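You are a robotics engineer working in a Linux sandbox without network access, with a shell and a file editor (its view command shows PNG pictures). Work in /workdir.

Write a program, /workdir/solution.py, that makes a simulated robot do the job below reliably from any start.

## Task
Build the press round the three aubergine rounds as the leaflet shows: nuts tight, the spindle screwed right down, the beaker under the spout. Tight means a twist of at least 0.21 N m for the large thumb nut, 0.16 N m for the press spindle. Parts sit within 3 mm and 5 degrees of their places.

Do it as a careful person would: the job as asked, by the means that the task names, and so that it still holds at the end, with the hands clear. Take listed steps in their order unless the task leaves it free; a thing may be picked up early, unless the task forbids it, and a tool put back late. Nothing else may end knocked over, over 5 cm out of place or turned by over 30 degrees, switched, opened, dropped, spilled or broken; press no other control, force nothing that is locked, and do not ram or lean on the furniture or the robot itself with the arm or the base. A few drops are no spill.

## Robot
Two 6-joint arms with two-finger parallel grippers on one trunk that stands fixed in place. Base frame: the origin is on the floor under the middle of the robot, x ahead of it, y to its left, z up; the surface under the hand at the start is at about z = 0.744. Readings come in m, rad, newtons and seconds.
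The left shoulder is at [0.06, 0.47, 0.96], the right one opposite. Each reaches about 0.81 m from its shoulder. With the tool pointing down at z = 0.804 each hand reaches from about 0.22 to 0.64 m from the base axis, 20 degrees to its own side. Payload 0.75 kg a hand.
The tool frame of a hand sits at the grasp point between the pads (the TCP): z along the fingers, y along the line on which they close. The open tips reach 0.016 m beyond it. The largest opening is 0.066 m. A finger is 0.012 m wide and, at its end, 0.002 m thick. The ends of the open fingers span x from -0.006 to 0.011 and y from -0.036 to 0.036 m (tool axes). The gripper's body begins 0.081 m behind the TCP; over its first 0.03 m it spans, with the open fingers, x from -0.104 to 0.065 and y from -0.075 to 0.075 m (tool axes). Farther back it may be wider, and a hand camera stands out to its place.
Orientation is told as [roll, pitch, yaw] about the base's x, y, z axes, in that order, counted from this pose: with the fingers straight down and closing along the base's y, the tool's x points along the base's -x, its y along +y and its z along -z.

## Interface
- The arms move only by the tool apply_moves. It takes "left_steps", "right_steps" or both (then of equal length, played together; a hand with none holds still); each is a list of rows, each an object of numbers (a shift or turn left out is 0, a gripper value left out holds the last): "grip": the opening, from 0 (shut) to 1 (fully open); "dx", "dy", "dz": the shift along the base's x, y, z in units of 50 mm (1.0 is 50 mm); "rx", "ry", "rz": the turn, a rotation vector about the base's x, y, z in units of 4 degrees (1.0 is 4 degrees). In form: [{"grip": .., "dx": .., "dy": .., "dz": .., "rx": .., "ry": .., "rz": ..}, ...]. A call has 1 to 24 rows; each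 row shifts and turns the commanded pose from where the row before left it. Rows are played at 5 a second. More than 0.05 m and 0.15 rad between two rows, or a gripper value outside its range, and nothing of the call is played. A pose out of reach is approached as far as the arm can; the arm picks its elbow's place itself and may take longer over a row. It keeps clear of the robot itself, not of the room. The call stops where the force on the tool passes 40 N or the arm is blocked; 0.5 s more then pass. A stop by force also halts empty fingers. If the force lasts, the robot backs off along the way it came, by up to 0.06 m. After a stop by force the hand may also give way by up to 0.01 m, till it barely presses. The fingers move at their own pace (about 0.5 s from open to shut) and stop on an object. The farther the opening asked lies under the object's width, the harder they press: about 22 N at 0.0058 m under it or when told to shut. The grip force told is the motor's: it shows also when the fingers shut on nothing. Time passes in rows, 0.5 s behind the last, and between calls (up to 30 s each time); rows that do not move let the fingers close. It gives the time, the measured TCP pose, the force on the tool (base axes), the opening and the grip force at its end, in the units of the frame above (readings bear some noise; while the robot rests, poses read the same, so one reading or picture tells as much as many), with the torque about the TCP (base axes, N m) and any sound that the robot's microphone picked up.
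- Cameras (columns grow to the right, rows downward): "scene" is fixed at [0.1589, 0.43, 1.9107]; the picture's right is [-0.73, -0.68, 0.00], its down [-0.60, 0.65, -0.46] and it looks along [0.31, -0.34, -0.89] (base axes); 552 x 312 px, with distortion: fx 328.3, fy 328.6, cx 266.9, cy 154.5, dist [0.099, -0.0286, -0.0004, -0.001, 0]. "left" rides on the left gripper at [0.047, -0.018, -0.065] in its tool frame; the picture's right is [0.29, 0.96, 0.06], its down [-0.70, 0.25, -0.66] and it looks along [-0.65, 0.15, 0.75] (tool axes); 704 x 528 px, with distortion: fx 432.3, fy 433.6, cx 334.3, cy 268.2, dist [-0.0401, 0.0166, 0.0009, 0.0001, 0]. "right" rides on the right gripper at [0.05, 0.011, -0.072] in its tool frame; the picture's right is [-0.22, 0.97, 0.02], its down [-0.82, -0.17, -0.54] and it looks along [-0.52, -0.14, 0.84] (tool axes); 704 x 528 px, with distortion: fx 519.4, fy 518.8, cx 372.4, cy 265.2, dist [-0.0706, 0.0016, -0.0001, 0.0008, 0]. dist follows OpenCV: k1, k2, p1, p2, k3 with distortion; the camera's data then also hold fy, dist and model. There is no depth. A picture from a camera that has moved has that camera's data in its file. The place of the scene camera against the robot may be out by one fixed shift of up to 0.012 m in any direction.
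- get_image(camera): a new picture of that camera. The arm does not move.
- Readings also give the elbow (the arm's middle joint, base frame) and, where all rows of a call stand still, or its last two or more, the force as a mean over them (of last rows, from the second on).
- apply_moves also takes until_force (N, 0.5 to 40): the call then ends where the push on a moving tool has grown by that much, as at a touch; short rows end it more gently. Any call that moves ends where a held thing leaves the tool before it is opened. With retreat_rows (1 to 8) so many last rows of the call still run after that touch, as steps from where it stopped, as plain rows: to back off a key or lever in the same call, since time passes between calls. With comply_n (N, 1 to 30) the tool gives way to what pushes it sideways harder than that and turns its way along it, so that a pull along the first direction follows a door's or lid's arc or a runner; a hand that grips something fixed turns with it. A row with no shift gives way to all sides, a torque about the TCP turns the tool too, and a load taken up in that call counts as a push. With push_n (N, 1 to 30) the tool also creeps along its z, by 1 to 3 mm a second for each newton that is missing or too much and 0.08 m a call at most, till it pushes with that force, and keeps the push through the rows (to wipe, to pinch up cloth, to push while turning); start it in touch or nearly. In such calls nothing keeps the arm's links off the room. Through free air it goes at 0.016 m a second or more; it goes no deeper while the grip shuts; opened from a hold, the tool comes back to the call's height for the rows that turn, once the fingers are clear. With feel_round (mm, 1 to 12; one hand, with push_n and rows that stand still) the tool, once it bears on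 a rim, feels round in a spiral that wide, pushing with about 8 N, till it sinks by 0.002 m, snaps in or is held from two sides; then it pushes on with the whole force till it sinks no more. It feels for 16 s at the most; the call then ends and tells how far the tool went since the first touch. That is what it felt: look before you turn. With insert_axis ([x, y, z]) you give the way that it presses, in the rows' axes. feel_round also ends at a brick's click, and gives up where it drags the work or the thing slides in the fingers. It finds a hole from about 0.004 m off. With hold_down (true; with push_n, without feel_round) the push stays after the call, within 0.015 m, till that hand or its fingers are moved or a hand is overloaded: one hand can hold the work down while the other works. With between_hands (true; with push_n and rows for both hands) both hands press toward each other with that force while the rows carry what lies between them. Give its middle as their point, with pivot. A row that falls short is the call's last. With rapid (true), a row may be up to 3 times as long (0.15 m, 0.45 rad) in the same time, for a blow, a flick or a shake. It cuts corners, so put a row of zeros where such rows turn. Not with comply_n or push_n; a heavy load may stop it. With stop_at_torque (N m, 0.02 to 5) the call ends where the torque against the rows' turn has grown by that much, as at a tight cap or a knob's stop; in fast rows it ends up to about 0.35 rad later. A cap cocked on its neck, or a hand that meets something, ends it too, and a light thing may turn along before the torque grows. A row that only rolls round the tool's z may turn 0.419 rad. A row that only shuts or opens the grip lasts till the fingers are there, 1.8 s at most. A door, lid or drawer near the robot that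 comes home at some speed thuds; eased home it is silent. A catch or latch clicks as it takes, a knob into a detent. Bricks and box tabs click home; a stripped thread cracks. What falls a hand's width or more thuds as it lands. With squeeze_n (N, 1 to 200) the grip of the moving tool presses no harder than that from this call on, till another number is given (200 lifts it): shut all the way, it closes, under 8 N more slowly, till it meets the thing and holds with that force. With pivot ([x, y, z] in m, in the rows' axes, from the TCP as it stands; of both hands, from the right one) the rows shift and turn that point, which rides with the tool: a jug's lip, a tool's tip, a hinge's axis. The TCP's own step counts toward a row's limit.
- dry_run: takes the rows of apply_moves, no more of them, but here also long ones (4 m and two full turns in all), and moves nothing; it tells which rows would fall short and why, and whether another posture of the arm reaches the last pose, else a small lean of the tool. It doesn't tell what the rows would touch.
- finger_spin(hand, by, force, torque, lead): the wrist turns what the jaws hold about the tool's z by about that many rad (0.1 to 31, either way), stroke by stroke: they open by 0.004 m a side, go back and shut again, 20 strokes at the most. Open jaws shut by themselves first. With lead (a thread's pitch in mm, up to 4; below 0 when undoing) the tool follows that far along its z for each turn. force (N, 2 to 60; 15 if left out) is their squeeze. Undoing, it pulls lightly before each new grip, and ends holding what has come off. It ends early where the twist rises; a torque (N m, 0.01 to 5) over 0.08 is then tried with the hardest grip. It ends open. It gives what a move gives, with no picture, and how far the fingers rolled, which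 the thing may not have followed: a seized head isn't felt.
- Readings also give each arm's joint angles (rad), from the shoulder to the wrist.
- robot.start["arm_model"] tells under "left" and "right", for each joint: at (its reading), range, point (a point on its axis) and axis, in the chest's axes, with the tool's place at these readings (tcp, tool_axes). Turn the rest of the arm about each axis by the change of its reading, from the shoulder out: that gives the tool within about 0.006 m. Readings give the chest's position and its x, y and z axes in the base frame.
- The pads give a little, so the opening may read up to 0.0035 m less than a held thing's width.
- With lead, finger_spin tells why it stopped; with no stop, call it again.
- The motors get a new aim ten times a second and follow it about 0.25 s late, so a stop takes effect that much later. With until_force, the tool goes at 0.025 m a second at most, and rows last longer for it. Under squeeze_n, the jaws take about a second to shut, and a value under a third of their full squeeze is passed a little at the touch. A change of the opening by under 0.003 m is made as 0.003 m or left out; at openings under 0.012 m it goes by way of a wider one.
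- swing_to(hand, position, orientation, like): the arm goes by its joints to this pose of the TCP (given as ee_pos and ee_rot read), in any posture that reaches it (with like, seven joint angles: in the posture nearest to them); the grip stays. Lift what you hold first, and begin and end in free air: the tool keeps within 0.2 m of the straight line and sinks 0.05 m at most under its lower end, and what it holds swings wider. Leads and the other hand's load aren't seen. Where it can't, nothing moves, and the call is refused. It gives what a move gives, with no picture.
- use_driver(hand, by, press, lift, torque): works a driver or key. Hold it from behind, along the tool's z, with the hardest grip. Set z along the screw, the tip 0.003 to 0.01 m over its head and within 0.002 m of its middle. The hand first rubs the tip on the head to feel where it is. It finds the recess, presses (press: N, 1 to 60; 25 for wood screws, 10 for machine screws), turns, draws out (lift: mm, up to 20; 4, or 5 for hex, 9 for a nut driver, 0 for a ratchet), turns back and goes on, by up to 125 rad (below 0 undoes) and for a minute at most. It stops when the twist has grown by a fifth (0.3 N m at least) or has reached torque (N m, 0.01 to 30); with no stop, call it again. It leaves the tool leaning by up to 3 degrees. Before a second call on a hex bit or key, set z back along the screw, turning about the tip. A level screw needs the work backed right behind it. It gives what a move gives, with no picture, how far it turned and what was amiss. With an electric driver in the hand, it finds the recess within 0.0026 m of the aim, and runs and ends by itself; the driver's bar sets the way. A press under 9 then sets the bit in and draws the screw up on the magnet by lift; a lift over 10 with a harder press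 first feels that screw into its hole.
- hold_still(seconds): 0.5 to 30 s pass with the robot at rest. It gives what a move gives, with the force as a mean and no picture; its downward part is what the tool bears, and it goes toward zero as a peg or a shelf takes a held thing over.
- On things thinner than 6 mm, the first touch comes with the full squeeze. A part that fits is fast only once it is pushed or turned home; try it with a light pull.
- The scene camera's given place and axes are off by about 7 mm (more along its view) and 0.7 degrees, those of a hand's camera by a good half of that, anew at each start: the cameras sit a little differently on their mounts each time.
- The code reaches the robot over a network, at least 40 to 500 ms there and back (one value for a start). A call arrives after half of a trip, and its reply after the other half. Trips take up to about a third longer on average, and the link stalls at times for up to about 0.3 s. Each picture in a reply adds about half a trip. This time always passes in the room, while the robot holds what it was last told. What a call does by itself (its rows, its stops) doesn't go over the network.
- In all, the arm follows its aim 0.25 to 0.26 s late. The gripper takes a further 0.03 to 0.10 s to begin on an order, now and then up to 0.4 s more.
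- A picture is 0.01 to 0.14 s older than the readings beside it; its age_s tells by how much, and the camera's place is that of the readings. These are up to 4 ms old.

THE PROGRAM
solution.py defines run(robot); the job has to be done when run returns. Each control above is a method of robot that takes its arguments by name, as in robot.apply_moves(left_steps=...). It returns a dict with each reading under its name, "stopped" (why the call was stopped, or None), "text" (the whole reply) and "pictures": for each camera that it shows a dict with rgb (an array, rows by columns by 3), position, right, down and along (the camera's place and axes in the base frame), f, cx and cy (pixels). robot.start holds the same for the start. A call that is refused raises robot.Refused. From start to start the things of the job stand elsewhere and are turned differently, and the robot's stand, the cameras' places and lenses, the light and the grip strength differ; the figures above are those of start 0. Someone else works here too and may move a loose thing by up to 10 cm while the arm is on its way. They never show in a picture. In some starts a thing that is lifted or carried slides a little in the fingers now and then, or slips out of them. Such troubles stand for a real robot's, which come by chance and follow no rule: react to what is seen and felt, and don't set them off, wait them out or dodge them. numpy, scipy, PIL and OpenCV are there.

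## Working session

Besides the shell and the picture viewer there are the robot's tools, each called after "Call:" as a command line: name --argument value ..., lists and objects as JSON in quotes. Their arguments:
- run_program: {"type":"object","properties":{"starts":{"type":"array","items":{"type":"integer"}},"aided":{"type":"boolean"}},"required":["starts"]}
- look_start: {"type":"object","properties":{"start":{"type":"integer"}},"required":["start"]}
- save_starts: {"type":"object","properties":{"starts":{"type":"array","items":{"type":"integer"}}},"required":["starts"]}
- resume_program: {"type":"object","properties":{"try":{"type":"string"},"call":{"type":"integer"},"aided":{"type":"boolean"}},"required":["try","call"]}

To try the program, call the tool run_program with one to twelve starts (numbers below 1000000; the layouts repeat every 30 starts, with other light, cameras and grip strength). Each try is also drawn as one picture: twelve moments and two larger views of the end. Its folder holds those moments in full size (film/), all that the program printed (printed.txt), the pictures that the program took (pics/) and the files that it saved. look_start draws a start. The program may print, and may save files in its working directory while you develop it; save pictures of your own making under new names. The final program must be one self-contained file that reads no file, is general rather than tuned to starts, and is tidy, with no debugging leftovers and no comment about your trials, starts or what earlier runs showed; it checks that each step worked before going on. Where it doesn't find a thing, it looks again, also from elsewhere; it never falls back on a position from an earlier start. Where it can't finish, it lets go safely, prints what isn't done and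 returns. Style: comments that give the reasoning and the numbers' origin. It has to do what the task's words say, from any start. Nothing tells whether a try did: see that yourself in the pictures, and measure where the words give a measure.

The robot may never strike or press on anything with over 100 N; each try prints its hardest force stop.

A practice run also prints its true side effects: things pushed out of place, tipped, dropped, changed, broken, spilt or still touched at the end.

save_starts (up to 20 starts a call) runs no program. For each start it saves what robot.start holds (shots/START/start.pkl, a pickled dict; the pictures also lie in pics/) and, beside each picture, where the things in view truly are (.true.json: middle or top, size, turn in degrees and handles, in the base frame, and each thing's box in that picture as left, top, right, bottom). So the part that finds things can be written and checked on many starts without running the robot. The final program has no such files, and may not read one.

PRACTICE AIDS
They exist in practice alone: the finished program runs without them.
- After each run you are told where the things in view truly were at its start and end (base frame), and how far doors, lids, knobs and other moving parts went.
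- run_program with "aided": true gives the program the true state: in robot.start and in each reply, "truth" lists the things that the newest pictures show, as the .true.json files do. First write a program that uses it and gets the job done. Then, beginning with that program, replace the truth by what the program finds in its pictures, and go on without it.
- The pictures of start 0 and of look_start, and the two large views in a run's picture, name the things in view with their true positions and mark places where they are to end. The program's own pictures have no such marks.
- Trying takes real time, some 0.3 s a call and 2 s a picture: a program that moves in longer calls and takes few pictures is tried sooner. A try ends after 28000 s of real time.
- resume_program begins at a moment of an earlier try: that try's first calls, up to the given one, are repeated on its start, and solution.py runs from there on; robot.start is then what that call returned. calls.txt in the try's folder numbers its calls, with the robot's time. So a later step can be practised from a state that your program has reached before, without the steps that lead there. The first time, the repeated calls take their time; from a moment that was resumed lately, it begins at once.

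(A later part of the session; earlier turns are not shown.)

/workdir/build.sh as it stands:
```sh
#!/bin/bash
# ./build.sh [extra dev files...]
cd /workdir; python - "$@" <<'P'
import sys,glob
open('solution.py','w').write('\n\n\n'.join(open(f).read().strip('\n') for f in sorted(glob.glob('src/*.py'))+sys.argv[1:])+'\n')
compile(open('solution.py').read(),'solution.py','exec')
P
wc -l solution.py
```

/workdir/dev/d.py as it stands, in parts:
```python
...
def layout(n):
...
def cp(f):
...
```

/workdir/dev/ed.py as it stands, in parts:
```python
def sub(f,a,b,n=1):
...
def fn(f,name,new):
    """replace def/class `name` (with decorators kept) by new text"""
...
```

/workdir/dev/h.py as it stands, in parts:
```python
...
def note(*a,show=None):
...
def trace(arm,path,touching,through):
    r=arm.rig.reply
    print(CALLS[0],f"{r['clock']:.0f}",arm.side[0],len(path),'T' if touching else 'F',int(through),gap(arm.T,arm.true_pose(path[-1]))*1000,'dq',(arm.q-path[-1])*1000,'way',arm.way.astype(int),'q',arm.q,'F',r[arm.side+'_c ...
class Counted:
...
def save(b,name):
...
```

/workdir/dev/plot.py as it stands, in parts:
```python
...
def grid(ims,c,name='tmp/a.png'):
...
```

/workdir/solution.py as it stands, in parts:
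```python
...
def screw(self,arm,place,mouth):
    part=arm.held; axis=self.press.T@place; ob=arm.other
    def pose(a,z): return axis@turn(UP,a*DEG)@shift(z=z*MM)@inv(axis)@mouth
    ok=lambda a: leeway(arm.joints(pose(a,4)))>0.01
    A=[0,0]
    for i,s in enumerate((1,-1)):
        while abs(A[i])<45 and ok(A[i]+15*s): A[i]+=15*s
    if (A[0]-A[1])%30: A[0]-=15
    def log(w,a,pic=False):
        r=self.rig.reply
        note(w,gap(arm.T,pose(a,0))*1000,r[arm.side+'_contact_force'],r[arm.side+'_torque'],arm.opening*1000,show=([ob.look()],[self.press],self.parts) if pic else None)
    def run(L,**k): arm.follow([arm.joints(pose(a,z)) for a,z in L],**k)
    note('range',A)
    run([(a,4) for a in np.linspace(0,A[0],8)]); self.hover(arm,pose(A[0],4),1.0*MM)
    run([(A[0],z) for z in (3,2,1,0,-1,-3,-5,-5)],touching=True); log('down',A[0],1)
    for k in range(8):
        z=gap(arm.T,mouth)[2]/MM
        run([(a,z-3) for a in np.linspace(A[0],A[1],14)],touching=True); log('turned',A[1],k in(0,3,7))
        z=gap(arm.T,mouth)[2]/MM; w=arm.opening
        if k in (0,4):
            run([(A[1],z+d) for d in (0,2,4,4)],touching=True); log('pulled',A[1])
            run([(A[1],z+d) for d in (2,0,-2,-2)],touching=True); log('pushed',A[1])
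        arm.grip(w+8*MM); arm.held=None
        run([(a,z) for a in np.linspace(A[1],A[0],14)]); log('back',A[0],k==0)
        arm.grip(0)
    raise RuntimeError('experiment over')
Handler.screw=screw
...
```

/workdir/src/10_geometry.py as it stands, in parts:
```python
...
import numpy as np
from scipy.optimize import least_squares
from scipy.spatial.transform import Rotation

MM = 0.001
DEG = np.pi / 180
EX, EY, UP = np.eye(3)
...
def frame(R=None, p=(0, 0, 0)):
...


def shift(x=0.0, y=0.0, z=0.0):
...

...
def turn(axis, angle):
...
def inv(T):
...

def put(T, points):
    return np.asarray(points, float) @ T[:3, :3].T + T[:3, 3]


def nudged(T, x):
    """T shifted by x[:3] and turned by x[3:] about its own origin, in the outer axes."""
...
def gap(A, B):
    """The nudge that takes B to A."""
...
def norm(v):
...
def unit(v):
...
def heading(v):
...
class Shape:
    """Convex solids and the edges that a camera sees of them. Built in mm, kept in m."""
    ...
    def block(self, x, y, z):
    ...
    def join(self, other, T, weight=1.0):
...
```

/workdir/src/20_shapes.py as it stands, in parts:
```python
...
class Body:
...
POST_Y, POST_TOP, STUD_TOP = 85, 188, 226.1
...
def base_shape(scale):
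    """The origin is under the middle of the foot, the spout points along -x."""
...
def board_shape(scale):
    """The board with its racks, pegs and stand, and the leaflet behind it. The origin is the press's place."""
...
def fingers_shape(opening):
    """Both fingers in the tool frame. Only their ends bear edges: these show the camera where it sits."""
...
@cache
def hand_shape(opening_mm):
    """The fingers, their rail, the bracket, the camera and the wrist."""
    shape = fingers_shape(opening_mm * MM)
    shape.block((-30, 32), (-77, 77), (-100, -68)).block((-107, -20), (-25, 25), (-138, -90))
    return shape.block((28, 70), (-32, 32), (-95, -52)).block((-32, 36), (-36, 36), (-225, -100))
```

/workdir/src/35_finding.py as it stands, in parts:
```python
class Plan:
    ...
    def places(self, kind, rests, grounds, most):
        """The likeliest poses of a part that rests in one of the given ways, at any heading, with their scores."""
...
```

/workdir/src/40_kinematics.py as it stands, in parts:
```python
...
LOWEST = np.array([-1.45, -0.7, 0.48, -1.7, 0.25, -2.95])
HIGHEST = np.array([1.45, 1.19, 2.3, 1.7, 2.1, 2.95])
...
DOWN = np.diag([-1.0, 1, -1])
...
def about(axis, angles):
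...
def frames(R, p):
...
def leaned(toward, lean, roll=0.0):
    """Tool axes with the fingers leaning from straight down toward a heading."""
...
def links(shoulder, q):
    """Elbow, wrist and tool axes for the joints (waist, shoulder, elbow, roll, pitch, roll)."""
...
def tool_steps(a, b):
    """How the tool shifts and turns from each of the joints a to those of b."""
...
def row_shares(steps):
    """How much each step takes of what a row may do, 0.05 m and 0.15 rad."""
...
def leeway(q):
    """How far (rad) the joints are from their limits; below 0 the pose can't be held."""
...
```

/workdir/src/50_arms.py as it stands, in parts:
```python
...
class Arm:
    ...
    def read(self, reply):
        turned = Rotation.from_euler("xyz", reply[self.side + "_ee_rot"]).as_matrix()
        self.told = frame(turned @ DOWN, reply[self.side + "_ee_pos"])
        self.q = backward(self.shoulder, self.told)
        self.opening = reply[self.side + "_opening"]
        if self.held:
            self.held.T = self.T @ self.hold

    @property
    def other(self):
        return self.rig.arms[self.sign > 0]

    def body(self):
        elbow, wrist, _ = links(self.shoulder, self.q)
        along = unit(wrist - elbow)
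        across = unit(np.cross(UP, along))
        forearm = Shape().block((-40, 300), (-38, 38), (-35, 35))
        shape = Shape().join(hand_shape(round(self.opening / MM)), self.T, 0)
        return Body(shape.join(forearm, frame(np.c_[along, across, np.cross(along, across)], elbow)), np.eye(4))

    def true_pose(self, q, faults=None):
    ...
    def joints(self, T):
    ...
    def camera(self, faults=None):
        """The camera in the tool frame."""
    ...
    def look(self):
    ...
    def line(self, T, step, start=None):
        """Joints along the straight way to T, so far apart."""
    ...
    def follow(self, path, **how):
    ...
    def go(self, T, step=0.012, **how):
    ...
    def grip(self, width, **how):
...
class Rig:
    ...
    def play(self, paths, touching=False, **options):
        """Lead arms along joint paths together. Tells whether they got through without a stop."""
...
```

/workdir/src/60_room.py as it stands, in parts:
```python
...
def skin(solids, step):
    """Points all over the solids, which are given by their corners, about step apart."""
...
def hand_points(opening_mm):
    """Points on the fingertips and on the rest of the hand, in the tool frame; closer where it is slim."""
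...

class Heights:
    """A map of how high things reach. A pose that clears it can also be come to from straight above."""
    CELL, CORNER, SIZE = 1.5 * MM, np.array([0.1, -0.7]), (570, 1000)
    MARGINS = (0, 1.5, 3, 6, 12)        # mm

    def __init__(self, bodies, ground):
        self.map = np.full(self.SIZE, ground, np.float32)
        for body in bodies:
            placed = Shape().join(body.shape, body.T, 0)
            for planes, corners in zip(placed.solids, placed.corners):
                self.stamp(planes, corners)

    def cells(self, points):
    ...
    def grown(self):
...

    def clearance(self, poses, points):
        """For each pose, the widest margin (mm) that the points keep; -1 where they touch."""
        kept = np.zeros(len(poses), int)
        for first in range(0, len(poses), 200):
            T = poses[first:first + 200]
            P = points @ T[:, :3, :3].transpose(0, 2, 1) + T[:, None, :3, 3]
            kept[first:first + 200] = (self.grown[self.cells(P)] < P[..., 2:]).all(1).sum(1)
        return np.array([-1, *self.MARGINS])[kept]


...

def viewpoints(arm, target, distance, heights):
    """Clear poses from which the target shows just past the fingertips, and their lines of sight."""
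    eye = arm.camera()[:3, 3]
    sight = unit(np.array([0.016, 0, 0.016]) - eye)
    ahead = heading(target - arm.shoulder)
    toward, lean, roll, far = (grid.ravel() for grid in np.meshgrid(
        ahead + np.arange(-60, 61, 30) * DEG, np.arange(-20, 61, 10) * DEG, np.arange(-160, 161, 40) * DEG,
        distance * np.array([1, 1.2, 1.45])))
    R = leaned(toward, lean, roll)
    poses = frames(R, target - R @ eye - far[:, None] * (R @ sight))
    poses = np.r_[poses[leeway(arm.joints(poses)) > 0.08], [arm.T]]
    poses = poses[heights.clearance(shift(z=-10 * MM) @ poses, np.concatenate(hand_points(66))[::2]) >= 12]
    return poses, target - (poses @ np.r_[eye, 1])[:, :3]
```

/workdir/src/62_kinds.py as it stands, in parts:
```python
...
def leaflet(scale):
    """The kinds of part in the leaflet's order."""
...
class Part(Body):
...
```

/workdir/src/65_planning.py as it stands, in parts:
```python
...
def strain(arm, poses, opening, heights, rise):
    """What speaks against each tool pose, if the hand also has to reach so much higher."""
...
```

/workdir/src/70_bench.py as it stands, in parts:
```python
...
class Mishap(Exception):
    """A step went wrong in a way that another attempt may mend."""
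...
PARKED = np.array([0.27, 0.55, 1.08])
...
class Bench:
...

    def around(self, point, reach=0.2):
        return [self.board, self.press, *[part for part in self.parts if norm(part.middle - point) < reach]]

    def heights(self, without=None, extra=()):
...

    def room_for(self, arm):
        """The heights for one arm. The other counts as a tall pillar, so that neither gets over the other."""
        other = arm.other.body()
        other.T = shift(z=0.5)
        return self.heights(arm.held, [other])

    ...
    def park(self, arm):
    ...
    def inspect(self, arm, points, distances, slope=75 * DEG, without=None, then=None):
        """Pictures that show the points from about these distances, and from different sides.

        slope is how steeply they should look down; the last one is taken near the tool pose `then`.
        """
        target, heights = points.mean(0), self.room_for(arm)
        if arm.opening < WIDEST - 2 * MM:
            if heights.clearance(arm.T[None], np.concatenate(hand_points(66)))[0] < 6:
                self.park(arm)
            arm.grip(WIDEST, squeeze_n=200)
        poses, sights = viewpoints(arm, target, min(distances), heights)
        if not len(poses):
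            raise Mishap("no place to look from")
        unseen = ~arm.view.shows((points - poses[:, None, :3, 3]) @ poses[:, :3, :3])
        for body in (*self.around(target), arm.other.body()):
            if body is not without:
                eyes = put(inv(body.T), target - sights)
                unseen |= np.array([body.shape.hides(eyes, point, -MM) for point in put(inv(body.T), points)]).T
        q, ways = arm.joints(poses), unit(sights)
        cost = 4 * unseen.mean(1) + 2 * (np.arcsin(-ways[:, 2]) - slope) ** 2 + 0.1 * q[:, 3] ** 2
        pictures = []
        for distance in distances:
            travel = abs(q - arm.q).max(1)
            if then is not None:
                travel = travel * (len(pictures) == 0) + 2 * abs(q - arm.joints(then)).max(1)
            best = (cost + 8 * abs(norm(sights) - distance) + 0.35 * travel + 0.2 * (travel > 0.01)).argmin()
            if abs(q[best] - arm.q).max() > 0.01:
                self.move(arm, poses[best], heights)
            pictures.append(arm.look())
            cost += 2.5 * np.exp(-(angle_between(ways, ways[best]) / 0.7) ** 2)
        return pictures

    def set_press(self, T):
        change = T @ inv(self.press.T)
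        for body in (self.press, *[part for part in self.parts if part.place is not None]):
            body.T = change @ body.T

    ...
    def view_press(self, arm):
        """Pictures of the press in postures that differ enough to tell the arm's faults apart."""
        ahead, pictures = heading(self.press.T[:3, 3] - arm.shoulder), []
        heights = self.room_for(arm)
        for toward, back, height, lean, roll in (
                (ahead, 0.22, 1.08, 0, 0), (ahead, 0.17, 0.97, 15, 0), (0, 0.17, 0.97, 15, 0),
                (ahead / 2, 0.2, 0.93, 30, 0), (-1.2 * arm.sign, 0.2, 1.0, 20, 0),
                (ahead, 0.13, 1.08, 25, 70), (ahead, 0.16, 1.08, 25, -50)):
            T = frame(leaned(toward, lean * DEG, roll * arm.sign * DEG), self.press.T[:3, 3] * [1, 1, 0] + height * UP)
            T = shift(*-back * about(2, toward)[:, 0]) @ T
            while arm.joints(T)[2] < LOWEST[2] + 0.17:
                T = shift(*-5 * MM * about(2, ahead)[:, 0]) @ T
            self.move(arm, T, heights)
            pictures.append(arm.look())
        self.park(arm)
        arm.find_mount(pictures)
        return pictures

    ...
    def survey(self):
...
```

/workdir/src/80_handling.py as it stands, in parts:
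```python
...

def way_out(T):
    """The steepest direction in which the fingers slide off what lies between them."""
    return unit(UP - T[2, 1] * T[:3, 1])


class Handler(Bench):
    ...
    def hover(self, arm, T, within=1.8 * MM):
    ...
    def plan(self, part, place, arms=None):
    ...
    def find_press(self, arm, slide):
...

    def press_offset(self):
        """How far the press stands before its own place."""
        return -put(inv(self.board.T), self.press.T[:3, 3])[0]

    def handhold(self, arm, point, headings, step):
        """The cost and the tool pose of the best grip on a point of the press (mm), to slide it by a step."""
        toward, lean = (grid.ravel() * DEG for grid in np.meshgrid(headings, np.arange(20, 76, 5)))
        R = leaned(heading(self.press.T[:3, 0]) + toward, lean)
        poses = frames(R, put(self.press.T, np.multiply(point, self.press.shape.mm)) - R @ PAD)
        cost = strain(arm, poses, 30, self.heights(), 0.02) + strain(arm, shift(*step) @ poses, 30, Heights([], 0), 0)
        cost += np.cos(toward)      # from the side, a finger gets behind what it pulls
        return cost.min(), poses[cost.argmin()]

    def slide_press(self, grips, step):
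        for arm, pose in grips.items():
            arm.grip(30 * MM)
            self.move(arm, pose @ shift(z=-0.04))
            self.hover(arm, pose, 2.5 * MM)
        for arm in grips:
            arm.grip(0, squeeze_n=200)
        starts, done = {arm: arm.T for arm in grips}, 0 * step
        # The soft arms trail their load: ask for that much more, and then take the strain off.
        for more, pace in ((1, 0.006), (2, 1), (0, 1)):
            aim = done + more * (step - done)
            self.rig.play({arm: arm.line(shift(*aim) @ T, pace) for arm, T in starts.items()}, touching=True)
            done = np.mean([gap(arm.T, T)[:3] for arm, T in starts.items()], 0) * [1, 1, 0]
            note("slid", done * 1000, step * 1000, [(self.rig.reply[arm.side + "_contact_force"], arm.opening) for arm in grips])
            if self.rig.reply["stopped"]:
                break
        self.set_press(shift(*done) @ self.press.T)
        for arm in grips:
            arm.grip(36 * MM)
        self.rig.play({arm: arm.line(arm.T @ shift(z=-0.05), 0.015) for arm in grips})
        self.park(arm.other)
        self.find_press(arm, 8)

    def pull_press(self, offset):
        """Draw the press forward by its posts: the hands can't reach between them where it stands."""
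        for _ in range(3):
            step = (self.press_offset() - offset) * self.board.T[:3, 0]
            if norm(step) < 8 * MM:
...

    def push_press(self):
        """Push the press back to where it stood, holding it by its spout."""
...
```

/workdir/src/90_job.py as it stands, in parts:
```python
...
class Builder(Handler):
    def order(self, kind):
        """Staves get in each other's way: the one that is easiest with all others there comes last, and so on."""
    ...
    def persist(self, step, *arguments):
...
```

```bash
cd /workdir && python - <<'P'
exec(open('dev/ed.py').read())
sub('10','from scipy.optimize import least_squares\n','from scipy.sparse.csgraph import dijkstra\nfrom scipy.spatial import cKDTree\n')
fn('20','hand_shape','''
def hand_shape(opening_mm):
    """The fingers, their carriages and rail, the bracket, the camera and the wrist."""
    shape, span = fingers_shape(opening_mm * MM), opening_mm / 2 + 42
    shape.block((-26, 30), (-span, span), (-80, -68)).block((-30, 32), (-76, 76), (-100, -80))
    shape.block((-106, -20), (-25, 25), (-138, -90)).block((28, 68), (-32, 32), (-105, -55))
    return shape.block((-32, 36), (-36, 36), (-225, -100))
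''')
sub('60','MARGINS = (0, 1.5, 3, 6, 12)        # mm','MARGINS = (0, 1.5, 3, 6, 12, 21)        # mm')
fn('60','clearance','''
    def margin(self, clouds):
        """For each cloud of points, the widest margin (mm) that it keeps; -1 where it touches."""
        return np.array([-1, *self.MARGINS])[(self.grown[self.cells(clouds)] < clouds[..., 2:]).all(-2).sum(-1)]

    def clearance(self, poses, points):
        return np.concatenate([self.margin(put(T, points)) for T in np.array_split(poses, len(poses) // 200 + 1)])
''')
fn('10','put','''
def put(T, points):
    return np.asarray(points, float) @ T[..., :3, :3].swapaxes(-1, -2) + (T[:3, 3] if T.ndim == 2 else T[:, None, :3, 3])
''')
fn('60','raised','''
def raised(arm, q, lift):
    """The TCP so much higher: straight up if the joints allow, else tipped outward or drawn in a little."""
    T = shift(z=lift) @ arm.true_pose(q)
    outward, across, _ = about(2, q[0]).T
    tip, draw = (grid.ravel() for grid in np.meshgrid(np.arange(0, 1, 0.06), np.arange(0, 0.3, 0.01)))
    R = Rotation.from_rotvec(np.outer(-tip, across)).as_matrix() @ T[:3, :3]
    options = arm.joints(frames(R, T[:3, 3] - np.outer(draw, outward)))
    return options[(0.15 * tip + draw + 99 * np.maximum(min(leeway(q), 0.2) - leeway(options), 0)).argmin()]
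''')
fn('60','sweep','''
def sweep(a, b, pace):
    """Joints from a to b, a left out, in steps that take that share of a row."""
    q = np.linspace(a, b, 9)
    count = int(max(8 * row_shares(tool_steps(q[:-1], q[1:])).max(), abs(b - a).max() / 0.22) / pace) + 1
    return np.linspace(a, b, count + 1)[1:]


def eased(before, path):
    """The path with its last step drawn out, so that the arm catches up before it stops or turns a corner."""
    last = [before, *path][-2]
    return [*path[:-1], *(path[-1] + (last - path[-1]) * k for k in (0.3, 0, 0))]
''')
fn('60','viewpoints','')
fn('60','route','''
class Room:
    """Where one arm can go with what it holds, among the things and the other arm."""

    def __init__(self, arm, heights):
        self.arm, self.heights = arm, heights
        self.other = cKDTree(arm.other.clouds(arm.other.q[None])[0])

    def margins(self, postures):
        out = []
        for q in np.array_split(postures, len(postures) // 100 + 1):
            clouds = self.arm.clouds(q)
            # Both arms are known by scattered points, and may be some 15 mm closer than these.
            apart = self.other.query(clouds[:, ::2], distance_upper_bound=0.04)[0].min(1) / MM - 15
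            out.append(np.minimum(self.heights.margin(clouds), np.maximum(apart, -1)))
        return np.concatenate(out)

    def escape(self, q, margin):
        """A straight way from q out to where the arm has that margin, which nowhere gets tighter."""
        arm = self.arm
        if self.margins(q[None])[0] >= margin:
            return q[None]
        T, (outward, across, _) = arm.true_pose(q), about(2, q[0]).T
        level = [-outward, across - outward, -across - outward, across, -across, outward]
        ways = [UP, UP - 0.3 * outward, -T[:3, 2], *[unit(way) + UP for way in level], *level]
        for way in unit(np.array(ways)):
            path = arm.joints(frames(T[:3, :3], T[:3, 3] + np.outer(np.arange(0, 0.2, 0.005), way)))
            path = path[np.minimum.accumulate(leeway(path)) > min(leeway(q), 0) - 0.02]
            kept = self.margins(path)
            out = (kept >= margin).argmax()
            if out and kept[:out].min() >= min(kept[0], 6) and (kept[8:out] >= 0).all() | (way[2] > 0.99):
                return path[np.linspace(0, out, out // 4 + 2).astype(int)]

    def connect(self, start, goal, margin):
        """The corners of the shortest clear way between two postures, by way of higher and drawn-in ones."""
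        def clear(a, b):
            between = sweep(a, b, margin / 70)
            return all(self.margins(q).min() >= margin for q in (between[::-5], between))

        if clear(start, goal):
            return [start, goal]
        ends, random = np.array([start, goal]), np.random.default_rng(0)
        higher = [raised(self.arm, q, lift) for q in (*ends, ends.mean(0)) for lift in (0.03, 0.07, 0.13, 0.2, 0.3)]
        drawn_in = [np.r_[q[0], -0.3, 1.75, wrist] for q in ends for wrist in (q[3:], (0, 1.3, q[5]))]
        nodes = np.r_[ends, higher, drawn_in]
        nodes = np.r_[nodes, np.clip(random.choice(nodes, 50) + random.normal(0, 0.3, (50, 6)), LOWEST, HIGHEST)]
        nodes = nodes[self.margins(nodes) >= margin]
        lengths = norm((nodes - nodes[:, None]) * [1, 1, 1, 0.6, 0.6, 0.5]) + 0.2
        checked = set()
        for _ in range(150):
            way, toward = [0], dijkstra(lengths, indices=1, return_predecessors=True)[1]
            while way[-1] > 1 or way == [0]:
                way.append(toward[way[-1]])
            if way[-1] < 0:
                break
            for a, b in zip(way, way[1:]):
                if (a, b) not in checked and not clear(nodes[a], nodes[b]):
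                    lengths[a, b] = lengths[b, a] = 0
                    break
                checked.add((a, b))
            else:
                return list(nodes[way])

    def route(self, goal):
        """A clear path of joints to the goal, if there is one. The less room, the slower."""
        for margin, pace in ((21, 0.88), (12, 0.5), (6, 0.25)):
            out, back = self.escape(self.arm.q, margin), self.escape(goal, margin)
            corners = out is not None and back is not None and self.connect(out[-1], back[-1], margin)
            if corners:
                path = list(out)
                for a, b in zip(corners, corners[1:]):
                    # With the elbow nearly straight, its friction reads as a great force and stops a fast move.
                    path += eased(a, sweep(a, b, pace if min(a[2], b[2]) > 0.85 else 0.6 * pace))
                return path[1:] + (eased(back[-1], back[-2::-1]) if len(back) > 1 else [])

    def viewpoints(self, target, distance):
        """Clear poses from which the target shows just past the fingertips, and their lines of sight."""
        arm = self.arm
        eye = arm.camera()[:3, 3]
        sight = unit(np.array([0.016, 0, 0.016]) - eye)
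        ahead = heading(target - arm.shoulder)
        toward, lean, roll, far = (grid.ravel() for grid in np.meshgrid(
            ahead + np.arange(-60, 61, 30) * DEG, np.arange(-20, 61, 10) * DEG, np.arange(-160, 161, 40) * DEG,
            distance * np.array([1, 1.2, 1.45])))
        R = leaned(toward, lean, roll)
        poses = frames(R, target - R @ eye - far[:, None] * (R @ sight))
        poses = np.r_[poses[leeway(arm.joints(poses)) > 0.1], [arm.T]]
        poses = poses[(arm.joints(poses)[:, 2] > 0.75) & (self.margins(arm.joints(poses)) >= 21)]
        return poses, target - (poses @ np.r_[eye, 1])[:, :3]
''')
fn('50','body','''
    def forearm(self, q):
        elbow, wrist, _ = links(self.shoulder, q + self.faults[:6])
        along = unit(wrist - elbow)
        across = unit(np.cross(UP, along))
        return frames(np.stack([along, across, np.cross(along, across)], -1), elbow)

    def body(self):
        shape = Shape().join(hand_shape(round(self.opening / MM)), self.T, 0)
        return Body(shape.join(forearm_shape(), self.forearm(self.q)), np.eye(4))

    def clouds(self, q):
        """For each posture, points all over the hand, its load and the forearm."""
        load = [put(self.hold, self.held.kind.points)] if self.held else []
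        hand = np.concatenate([*hand_points(round(self.opening / MM)), *load])
        return np.concatenate([put(self.true_pose(q), hand), put(self.forearm(q), forearm_points())], 1)
''')
s=open('src/20_shapes.py').read().rstrip('\n')
open('src/20_shapes.py','w').write(s+'''


def forearm_shape():
    return Shape().block((-40, 300), (-38, 38), (-35, 35))
''')
sub('60','''class Heights:''','''@cache
def forearm_points():
    return skin(forearm_shape().corners, 30 * MM)


class Heights:''')
fn('70','room_for','''
    def room_for(self, arm):
        return Room(arm, self.heights(arm.held))
''')
fn('70','move','''
    def move(self, arm, T, room=None):
        goal = arm.joints(T)
        path = leeway(goal) > -0.05 and (room or self.room_for(arm)).route(goal)
        if not path:
            raise Mishap(f"the {arm.side} arm has no way to get there")
        if not arm.follow(path):
            raise Mishap(f"the {arm.side} arm was stopped on its way")
''')
sub('70','target, heights = points.mean(0), self.room_for(arm)','target, room = points.mean(0), self.room_for(arm)')
sub('70','if heights.clearance(arm.T[None]','if room.heights.clearance(arm.T[None]')
sub('70','viewpoints(arm, target, min(distances), heights)','room.viewpoints(target, min(distances))')
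sub('70','self.move(arm, poses[best], heights)','self.move(arm, poses[best], room)')
sub('70','        heights = self.room_for(arm)\n        for toward','        room = self.room_for(arm)\n        for toward')
sub('70','''            self.move(arm, T, heights)
''','''            self.move(arm, arm.true_pose(np.clip(arm.joints(T), LOWEST, HIGHEST)), room)
''')
P
cat > dev/q3.py <<'P'
exec(open('dev/d.py').read())
# offline: routes between random grips / viewpoints
for n in sys.argv[1:]:
    b=cp(f'019_start{n}/survey'); rng=np.random.default_rng(0)
    b.set_press(b.press.T@shift(-.085))
    for part in b.parts[::3]:
        t=time.time(); leg=b.plan(part,part.kind.places[0]); t1=time.time(); arm=leg.arm; room=b.room_for(arm)
        V,_=room.viewpoints(part.middle,.18); t2=time.time(); out=[]
        home=frame(DOWN,PARKED*[1,arm.sign,1])
        for T in [V[rng.integers(len(V))],shift(z=.025)@leg.pose,home]:
            t3=time.time(); p=room.route(arm.joints(T)); out.append((p and len(p),round(time.time()-t3,2)))
            arm.q=arm.joints(T)
        print(n,part.kind.name,f'{leg.cost:.1f} plan {t1-t:.1f} views {len(V)} {t2-t1:.1f}',out)
P
python dev/q3.py 0 3
```

```text
0 stave 2.6 plan 0.2 views 539 0.1 [(21, 0.03), (18, 0.04), (16, 0.01)]
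0 stave 2.6 plan 0.1 views 714 0.1 [(15, 0.01), (28, 0.03), (15, 0.01)]
0 stave 2.6 plan 0.1 views 700 0.1 [(20, 0.01), (10, 0.0), (16, 0.03)]
0 thumb nut 4.2 plan 0.1 views 151 0.1 [(15, 0.01), (11, 0.01), (22, 0.01)]
0 aubergine round 4.8 plan 0.2 views 752 0.1 [(16, 0.01), (32, 0.09), (21, 0.01)]
0 sleeve 2.8 plan 0.4 views 508 0.1 [(14, 0.01), (19, 0.03), (19, 0.01)]
0 pressing plate 0.8 plan 0.2 views 465 0.1 [(24, 0.01), (39, 0.04), (17, 0.01)]
3 stave 1.8 plan 0.2 views 479 0.1 [(22, 0.04), (36, 0.06), (17, 0.01)]
3 stave 1.0 plan 0.1 views 585 0.1 [(16, 0.01), (33, 0.03), (16, 0.01)]
3 stave 1.1 plan 0.1 views 610 0.1 [(12, 0.01), (10, 0.01), (17, 0.01)]
3 thumb nut 3.2 plan 0.1 views 333 0.1 [(15, 0.01), (13, 0.01), (18, 0.01)]
3 aubergine round 6.9 plan 0.2 views 717 0.1 [(18, 0.01), (30, 0.04), (24, 0.01)]
3 sleeve 3.6 plan 0.4 views 695 0.1 [(14, 0.01), (19, 0.01), (18, 0.01)]
3 pressing plate 1.3 plan 0.2 views 450 0.1 [(23, 0.01), (33, 0.05), (23, 0.01)]
```

```bash
cd /workdir && cat > dev/q4.py <<'P'
exec(open('dev/d.py').read())
from types import SimpleNamespace as NS
pull,side,yaw=map(float,sys.argv[1:4])
for n in (map(int,sys.argv[4:]) if sys.argv[4:] else range(30)):
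    s,B,_=layout(n); rig=Rig(NS(start=pickle.load(open(f'shots/{n}/start.pkl','rb'))))
    b=Builder(rig); b.kinds=K=leaflet(s); b.board=Body(board_shape(s),B); b.press=Body(base_shape(s),B@shift(-pull*s*MM,side*MM)@turn(UP,yaw*DEG)); b.unknown=[]
    for k in K[:3]:
        for pl in k.places: p=Part(k,b.press.T@pl); p.place=pl; b.parts.append(p)
    k=K[3]; out=[]
    for pl in b.order(k):
        p=Part(k,B@shift(-.0916*s,.27*s)); b.parts.append(p); leg=b.plan(p,pl)
        out.append(f"{heading(pl[:3,3])/DEG:4.0f}:{leg.cost:5.1f}{'*' if leg.spot is not None else ' '}")
        p.T=b.press.T@pl; p.place=pl
    print(f'{n:2d} {s:.2f}',np.round(B[:2,3],3),f'{heading(B[:3,0])/DEG:3.0f}',*out)
P
time python dev/q4.py 90 0 0
```

```text
 0 0.94 [0.556 0.042]   5  -45:  1.3    -0:  2.1    45:  2.6   135:  2.6    90:  2.8   -90:  2.2  -135:  0.3   180:  1.3 
 1 0.96 [ 0.537 -0.005]   3   45:  6.2*  -45:  2.2     0:  6.7    90:  1.8   135:  2.6   -90:  2.4   180:  1.5  -135:  1.7 
 2 1.00 [0.559 0.07 ]   5  -45:  2.1     0:  1.5    45:  2.7    90:  1.8   -90:  1.7   135:  0.1  -135:  0.2   180:  0.1 
 3 0.94 [0.541 0.092]   4   90:  0.9   -45:  1.5    -0:  0.4    45:  1.3   -90:  1.7   135:  0.1   180:  0.1  -135:  0.1 
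 4 0.93 [ 0.518 -0.085]  -6  -45:  7.4*   45:  5.9*    0:  6.3*  -90:  6.2    90:  2.1   135:  2.6  -135:  1.6   180:  2.5 
 5 0.97 [0.521 0.083]   7   90:  0.8   -45:  1.4    -0:  0.3    45:  1.4   -90:  3.1   135:  0.1  -135:  0.1   180:  0.0 
 6 0.92 [0.55  0.027]  -2  -45:  1.5     0:  6.1    45:  2.6    90:  1.8   135:  4.2   -90:  1.7  -135:  0.3   180:  1.3 
 7 0.93 [ 0.526 -0.033]  -2   45:  6.1*  -45:  4.1    -0:  7.4*   90:  1.8   135:  2.8   -90:  2.4   180:  1.6  -135:  1.7 
 8 0.95 [ 0.562 -0.002]   0  -45:  2.7     0:100.4    45: 99.6   135:  2.9    90:  3.5   -90:  2.2   180:  1.6  -135:  1.7 
 9 0.93 [0.556 0.027]   1   45:  9.0*  -45:  1.3     0:  7.8   135:  3.2    90:  3.7   -90:  2.1   180:  1.4  -135:  1.4 
10 0.97 [0.568 0.013]  -1    0:  3.4    45: 13.7   -45:  6.0    90:  1.7   135:  3.4   -90:  1.7  -135:  0.6   180:  1.5 
11 0.95 [0.586 0.047]   2   45: 99.4   -45:  3.0     0: 12.9   135:  3.1    90:  4.2   -90:  1.7   180:  1.6  -135:  1.7 
12 0.98 [0.538 0.035]  -4  -45:  2.3     0:  3.5    90:  1.6   -90:  1.7    45:  1.0   135:  0.4  -135:  0.2   180:  0.2 
13 0.98 [ 0.538 -0.031]   3   45:  6.1*  -45:  3.9     0:  7.8*  -90:  7.1*   90:  1.8   135:  2.6  -135:  1.1   180:  1.7 
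14 0.96 [0.556 0.116]   1   90:  0.8   -45:  1.0     0:  0.4    45:  1.3   -90:  1.7   135:  0.1   180:  0.1  -135:  0.1 
15 0.95 [0.536 0.061]  -2  -45:  0.9   -90:  1.7    90:  0.8     0:  0.6    45:  1.0  -135:  0.2   180:  0.2   135:  0.1 
16 1.00 [0.556 0.11 ]   0   45:  1.2   -45:  1.1     0:  1.5    90:  1.5   -90:  1.7   135:  0.1   180:  0.1  -135:  0.1 
17 0.93 [0.542 0.037]  -1   45:  2.8   -45:  1.5     0:  2.5    90:  2.1   135:  1.6   -90:  2.1  -135:  0.3   180:  0.3 
18 0.94 [0.545 0.124]  -1  -45:  1.1   -90:  2.1     0:  0.3    45:  1.0    90:  1.6   135:  0.1  -180:  0.1  -135:  0.1 
19 0.92 [0.553 0.062]   4   90:  1.6   -45:  1.2     0:  1.5    45:  1.3   -90:  1.7  -135:  0.2   180:  0.2   135:  0.2 
20 0.97 [0.529 0.106]   7  -45:  1.9    -0:  0.3    45:  1.0    90:  1.6   -90:  2.3   135:  0.1  -135:  0.1   180:  0.0 
21 0.93 [0.53  0.019]   5   90:  2.3   135:  2.7   -45:  1.2    -0:  1.5    45:  1.9   -90:  2.5  -135:  0.3   180:  1.3 
22 0.95 [0.506 0.171]   7   45:  0.9    90:  3.0   -90:  0.8   135:  0.2   -45:  0.2    -0:  0.2   180:  0.1  -135:  0.1 
23 0.99 [0.546 0.039]   3  -45:  1.8     0:  2.0    45:  2.8    90:  1.8   135:  1.5   -90:  1.7  -135:  0.4   180:  0.6 
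24 0.96 [0.557 0.068]  -2   90:  1.6   -45:  0.9   -90:  2.1     0:  1.5    45:  1.3  -135:  0.2   180:  0.2   135:  0.1 
25 0.97 [0.573 0.005]  -1  -45:  3.3     0:100.7    45: 12.3*   90:  2.1   135:  3.1   -90:  2.2   180:  1.7  -135:  1.7 
26 0.93 [0.555 0.038]  -3  -45:  1.6     0:  7.1    45:  2.4    90:  2.1   135:  2.2   -90:  2.1  -135:  0.3   180:  1.3 
27 0.96 [0.563 0.045]  -5  -45:  2.0     0:  4.6    45:  2.8    90:  2.1   -90:  1.7   135:  0.8  -135:  0.3   180:  0.9 
28 0.98 [0.551 0.037]   3  -45:  1.6     0:  3.7   135:  3.2    90:  3.0    45:  2.0   -90:  2.1  -135:  0.4   180:  1.3 
29 0.96 [0.513 0.148]   4   90:  0.8    45:  1.1   -90:  0.6   -45:  0.2   135:  0.1     0:  0.1  -180:  0.1  -135:  0.1 
real	1m25.175s
user	1m22.438s
sys	0m3.129s
```

```bash
cd /workdir && (for a in "90 30 0" "100 30 0"; do echo $a; python dev/q4.py $a 1 7 8 9 10 11 13 25 26; done) > tmp/o1.txt & cd /workdir; for a in "90 30 -15" "90 30 15"; do echo $a; python dev/q4.py $a 1 7 8 9 10 11 13 25 26; done; wait; cat tmp/o1.txt
```

```text
90 30 -15
 1 0.96 [ 0.537 -0.005]   3  -45:  1.2     0:  8.5*   45:  5.2   -90:  2.2    90:  1.9   135:  0.7  -135:  0.3   180:  0.8 
 7 0.93 [ 0.526 -0.033]  -2   45:  6.5*    0:  6.1*  -45:  5.0   -90:  2.2    90:  1.9   135:  0.9   180:  1.5  -135:  1.4 
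 8 0.95 [ 0.562 -0.002]   0   45:  9.4*  -45:  1.5     0: 12.4*   90:  1.8   -90:  1.8   135:  0.7   180:  1.5  -135:  1.4 
 9 0.93 [0.556 0.027]   1  -45:  1.3     0:  5.6    45:  3.4    90:  2.2   -90:  1.8   135:  0.2  -135:  0.2   180:  0.2 
10 0.97 [0.568 0.013]  -1   -0:  1.7   -45:100.7    45: 99.6    90:  1.8   -90:  1.8   135:  0.6  -180:  1.5  -135:  1.4 
11 0.95 [0.586 0.047]   2    0:  1.2   -45:100.2    45: 99.3    90:  1.9   -90:  1.8   135:  0.4   180:  1.3  -135:  1.3 
13 0.98 [ 0.538 -0.031]   3   45:  6.4*    0:  8.0*  -45:  5.2    90:  1.8   135:  2.8   -90:  2.2  -135:  0.3   180:  1.5 
25 0.97 [0.573 0.005]  -1    0:  2.0   -45:101.0    45: 99.6    90:  1.8   -90:  1.8   135:  0.9   180:  1.4  -135:  1.4 
26 0.93 [0.555 0.038]  -3    0:  1.0   -45:  4.8    45:  2.9    90:  2.3   -90:  2.1  -135:  0.2   180:  0.2   135:  0.1 
90 30 15
 1 0.96 [ 0.537 -0.005]   3  -45:  1.2   -90:  7.1*   90:  1.6   135:  1.4  -135:  0.6  -180:  1.3    -0:  0.6    45:  1.3 
 7 0.93 [ 0.526 -0.033]  -2  -45:  1.4   -90:  6.4    45:  3.2    90:  2.1   135:  2.8     0:  2.3  -135:  0.6   180:  1.5 
 8 0.95 [ 0.562 -0.002]   0  -45:  1.6   -90:  4.1    90:  1.7   135:  3.6     0:  1.5    45:  2.1  -135:  0.6   180:  1.5 
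 9 0.93 [0.556 0.027]   1  -45:  1.3    -0:  0.5    45:  2.7    90:  2.1   -90:  2.2  -135:  0.4   180:  0.3   135:  0.5 
10 0.97 [0.568 0.013]  -1   45:  2.3   135:  3.1    90:  3.4   -45:  1.7    -0:  1.9   -90:  2.7  -135:  0.6   180:  1.2 
11 0.95 [0.586 0.047]   2   90:  1.7   135:  2.7   -45:  1.2    -0:  1.5    45:  1.4   -90:  2.1  -135:  0.3   180:  1.3 
13 0.98 [ 0.538 -0.031]   3  -45:  2.3   -90:  7.5*   -0:  3.1    45:  3.7    90:  2.2   135:  2.6  -135:  0.7   180:  1.7 
25 0.97 [0.573 0.005]  -1   45:  5.9   -45:  2.6     0:  4.6   135:  2.8    90:  3.7   -90:  3.5   180:  1.6  -135:  1.7 
26 0.93 [0.555 0.038]  -3   45:  2.7   -45:  0.9     0:  1.6    90:  2.1   -90:  2.1  -135:  0.2   180:  0.3   135:  0.1 
90 30 0
 1 0.96 [ 0.537 -0.005]   3  135:  2.7    90:  2.7   -45:  1.2     0:  1.6    45:  1.6   -90:  2.2  -135:  0.3   180:  1.3 
 7 0.93 [ 0.526 -0.033]  -2   45:  6.1*  -45:  1.2     0:  5.2   135:  2.9    90:  3.4   -90:  2.1   180:  1.4  -135:  1.4 
 8 0.95 [ 0.562 -0.002]   0   45:  9.4*  -45:  1.3     0:  7.0   135:  3.3    90:  3.5   -90:  2.1   180:  1.4  -135:  1.4 
 9 0.93 [0.556 0.027]   1   90:  1.6   -45:  1.3     0:  1.5    45:  1.3   -90:  2.1   135:  0.6  -135:  0.2   180:  0.5 
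10 0.97 [0.568 0.013]  -1   45: 11.6*  -45:  1.4     0: 10.7   135:  3.3    90:  3.4   -90:  1.7   180:  1.4  -135:  1.4 
11 0.95 [0.586 0.047]   2  -45:  1.2     0:  3.7    45:  2.9    90:  2.1   135:  2.9   -90:  1.7  -135:  0.3   180:  1.3 
13 0.98 [ 0.538 -0.031]   3   45:  6.4*  -45:  2.2     0: 10.0    90:  1.8   135:  2.7   -90:  2.3   180:  1.9  -135:  1.7 
25 0.97 [0.573 0.005]  -1  -45:  2.8     0:100.3    45: 99.4   135:  2.9    90:  3.8   -90:  1.7   180:  1.6  -135:  1.5 
26 0.93 [0.555 0.038]  -3   90:  1.6   -45:  0.9     0:  1.5   -90:  2.1    45:  1.3  -135:  0.2   180:  0.3   135:  0.1 
100 30 0
 1 0.96 [ 0.537 -0.005]   3  -45:  1.2    -0:  1.5    90:  1.6    45:  1.3   -90:  1.8   135:  0.9  -135:  0.3   180:  0.5 
 7 0.93 [ 0.526 -0.033]  -2  -45:  1.1    -0:  3.9    45:  3.7   135:  3.0    90:  3.4   -90:  2.1  -135:  0.3   180:  1.3 
 8 0.95 [ 0.562 -0.002]   0  -45:  1.2     0:  3.5   135:  3.4    90:  3.5    45:  2.8   -90:  2.1  -135:  0.3   180:  1.3 
 9 0.93 [0.556 0.027]   1  -45:  1.0     0:  1.9    45:  2.7   -90:  2.1    90:  1.8  -135:  0.2   180:  0.3   135:  0.1 
10 0.97 [0.568 0.013]  -1  -45:  1.2     0:  3.7    45:  3.4    90:  1.8   135:  3.6   -90:  2.1  -135:  0.3   180:  1.3 
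11 0.95 [0.586 0.047]   2  -45:  1.2     0:  2.5    45:  1.3    90:  1.8   135:  1.9   -90:  2.1  -135:  0.3   180:  0.4 
13 0.98 [ 0.538 -0.031]   3   45:  6.1*  -45:  2.2     0:  4.9    90:  1.8   135:  2.7   -90:  2.3   180:  1.5  -135:  1.7 
25 0.97 [0.573 0.005]  -1   45:  9.7*  -45:  1.8     0:  9.1    90:  2.1   135:  3.2   -90:  2.1   180:  1.5  -135:  1.4 
26 0.93 [0.555 0.038]  -3  -45:  0.8   -90:  2.1    -0:  1.5    45:  1.0    90:  1.8  -135:  0.2   180:  0.2   135:  0.1 
```

```bash
cd /workdir && python - <<'P'
exec(open('dev/ed.py').read())
for n in ('press_offset','pull_press','push_press'): fn('80',n,'')
fn('80','handhold','''
    def handhold(self, arm, goal, opening):
        """The best grip low on the arm's own post for sliding the press to the goal, and the step to make."""
        post = np.multiply((0, arm.sign * POST_Y, 86), self.press.shape.mm)
        step = put(goal, post) - put(self.press.T, post)
        toward, lean = (grid.ravel() * DEG for grid in np.meshgrid(np.arange(20, 81, 10), np.arange(25, 76, 5)))
        poses = frames(leaned(-arm.sign * toward, lean), put(self.press.T, post))
        heights = Heights([body for body in self.bodies if body not in self.built], self.table)
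        built = cKDTree(np.concatenate([put(body.T, skin(body.shape.corners, 7 * MM)) for body in self.built]))
        cost = 3 * np.cos(toward)       # from the side, a finger gets behind the post
        for T, change in ((poses, np.eye(4)), (shift(*step) @ poses, self.press.T @ inv(goal))):
            cost += strain(arm, T, opening, heights, 0) + strain(arm, T @ BEFORE_POST, opening, heights, 0)
            apart = built.query(put(change @ T, hand_points(opening)[1]), distance_upper_bound=0.02)[0].min(1)
            cost += np.interp(apart / MM, (4, 11), (40, 0))
        return poses[cost.argmin()], step
''')
fn('80','slide_press','''
    def slide_press(self, goal, within):
        """Slide the press on its board with a hand on each post, or on the sleeve round it."""
        opening = 44 if len(self.built) > 4 else 36
        posts = np.multiply([(0, POST_Y, 0), (0, -POST_Y, 0)], self.press.shape.mm)
        for _ in range(4):
            if norm(put(goal, posts) - put(self.press.T, posts)).max() < within:
                return
            holds = {arm: self.handhold(arm, goal, opening) for arm in self.rig.arms}
            for arm, (pose, _) in holds.items():
                arm.grip(opening * MM, squeeze_n=200)
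                self.move(arm, pose @ BEFORE_POST)
                self.hover(arm, pose @ BEFORE_POST, 3 * MM)
                self.go(arm, pose, touching=True)
                note("handhold", arm.side, pose[:3, 2], leeway(arm.joints(pose)), gap(arm.T, pose) * 1000)
            for arm in holds:
                arm.grip(0)
            starts, steps = np.array([arm.T for arm in holds]), np.array([step for _, step in holds.values()])
            done = 0 * steps
            # The soft arms trail their load: ask for that much more, and then take the strain off.
            for more, pace in ((1, 0.006), (2, 1), (0, 1)):
                aims = starts.copy()
                aims[:, :3, 3] += done + more * (steps - done)
                count = int(norm(steps).max() / pace) + 2
                through = self.rig.play({arm: list(arm.joints(np.linspace(frame(T[:3, :3], arm.T[:3, 3]), T, count)[1:]))
                                         for arm, T in zip(holds, aims)}, touching=True)
                done = (np.array([arm.T for arm in holds]) - starts)[:, :3, 3] * [1, 1, 0]
                note("slid", done.ravel() * 1000, steps.ravel() * 1000, [(self.rig.reply[arm.side + "_contact_force"], arm.opening) for arm in holds])
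                if not through or norm(steps - done).max() > 0.025:
                    steps = done
            before, after = put(self.press.T, posts), put(self.press.T, posts) + done
            turned = heading(after[0] - after[1]) - heading(before[0] - before[1])
            self.set_press(nudged(self.press.T, np.r_[done.mean(0), turned * UP]))
            for arm in holds:
                arm.grip((opening + 6) * MM)
            self.rig.play({arm: arm.line(arm.T @ BEFORE_POST, 0.015) for arm in holds})
            self.park(arm.other)
            self.find_press(arm, 8)
        raise Mishap("the press does not slide")
''')
sub('80','def way_out(T):','''BEFORE_POST = shift(z=-0.06)


def way_out(T):''')
sub('70','''    def around(self''','''    @property
    def built(self):
        return [self.press, *[part for part in self.parts if part.place is not None]]

    def around(self''')
sub('70','for body in (self.press, *[part for part in self.parts if part.place is not None]):','for body in self.built:')
P
cat > dev/r1.py <<'P'
def screw(self,arm,place,mouth):
    self.mouth=mouth; self.pl=place; save(self,'mouth')
    part=arm.held; axis=self.press.T@place; ob=arm.other
    def pose(a,z): return axis@turn(UP,a*DEG)@shift(z=z*MM)@inv(axis)@mouth
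    ok=lambda a: leeway(arm.joints(pose(a,4)))>0.01
    A=[0,0]
    for i,s in enumerate((1,-1)):
        while abs(A[i])<45 and ok(A[i]+15*s): A[i]+=15*s
    if (A[0]-A[1])%30: A[0]-=15
    def log(w,a,pic=False):
        r=self.rig.reply
        note(w,gap(arm.T,pose(a,0))*1000,r[arm.side+'_contact_force'],r[arm.side+'_torque'],arm.opening*1000,show=([ob.look()],[self.press],self.parts) if pic else None)
    def run(L,**k): arm.follow([arm.joints(pose(a,z)) for a,z in L],**k)
    note('range',A,mouth[:3,2])
    run([(a,4) for a in np.linspace(0,A[0],8)]); self.hover(arm,pose(A[0],4),1.0*MM)
    run([(A[0],z) for z in (3,2,1,0,-1,-3,-5,-5)],touching=True); log('down',A[0],1)
    for k in range(8):
        z=gap(arm.T,mouth)[2]/MM
        run([(a,z-3) for a in np.linspace(A[0],A[1],14)],touching=True); log('turned',A[1],k in(0,3,7))
        z=gap(arm.T,mouth)[2]/MM; w=arm.opening
        if k in (0,4):
            run([(A[1],z+d) for d in (0,2,4,4)],touching=True); log('pulled',A[1])
            run([(A[1],z+d) for d in (2,0,-2,-2)],touching=True); log('pushed',A[1])
        arm.grip(w+8*MM); arm.held=None
        run([(a,z) for a in np.linspace(A[1],A[0],14)]); log('back',A[0],k==0)
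        arm.grip(0)
    raise RuntimeError('experiment over')
Handler.screw=screw
def run(robot):
    b=Builder(Rig(Counted(robot)))
    try:
        b.survey(); save(b,'survey')
        b.slide_press(b.board.T@shift(-92*b.press.shape.mm,.015)@turn(UP,12*DEG),8*MM); save(b,'slid')
        for k in b.kinds[5:7]:
            for i,pl in enumerate(b.order(k)):
                b.persist(b.fit,k,pl); save(b,k.name.split()[-1]+str(i))
    except Exception as e:
        note(traceback.format_exc()); print(repr(e)); save(b,'end')
P
./build.sh dev/h.py dev/r1.py; grep -n "least_squares" src/*; pkill -f mem.txt; df -h /workdir | tail -1; du -sh runs
```

```text
2013 solution.py
/dev/vda        252G  3.2G   78G   4% /
1.7G	runs
```

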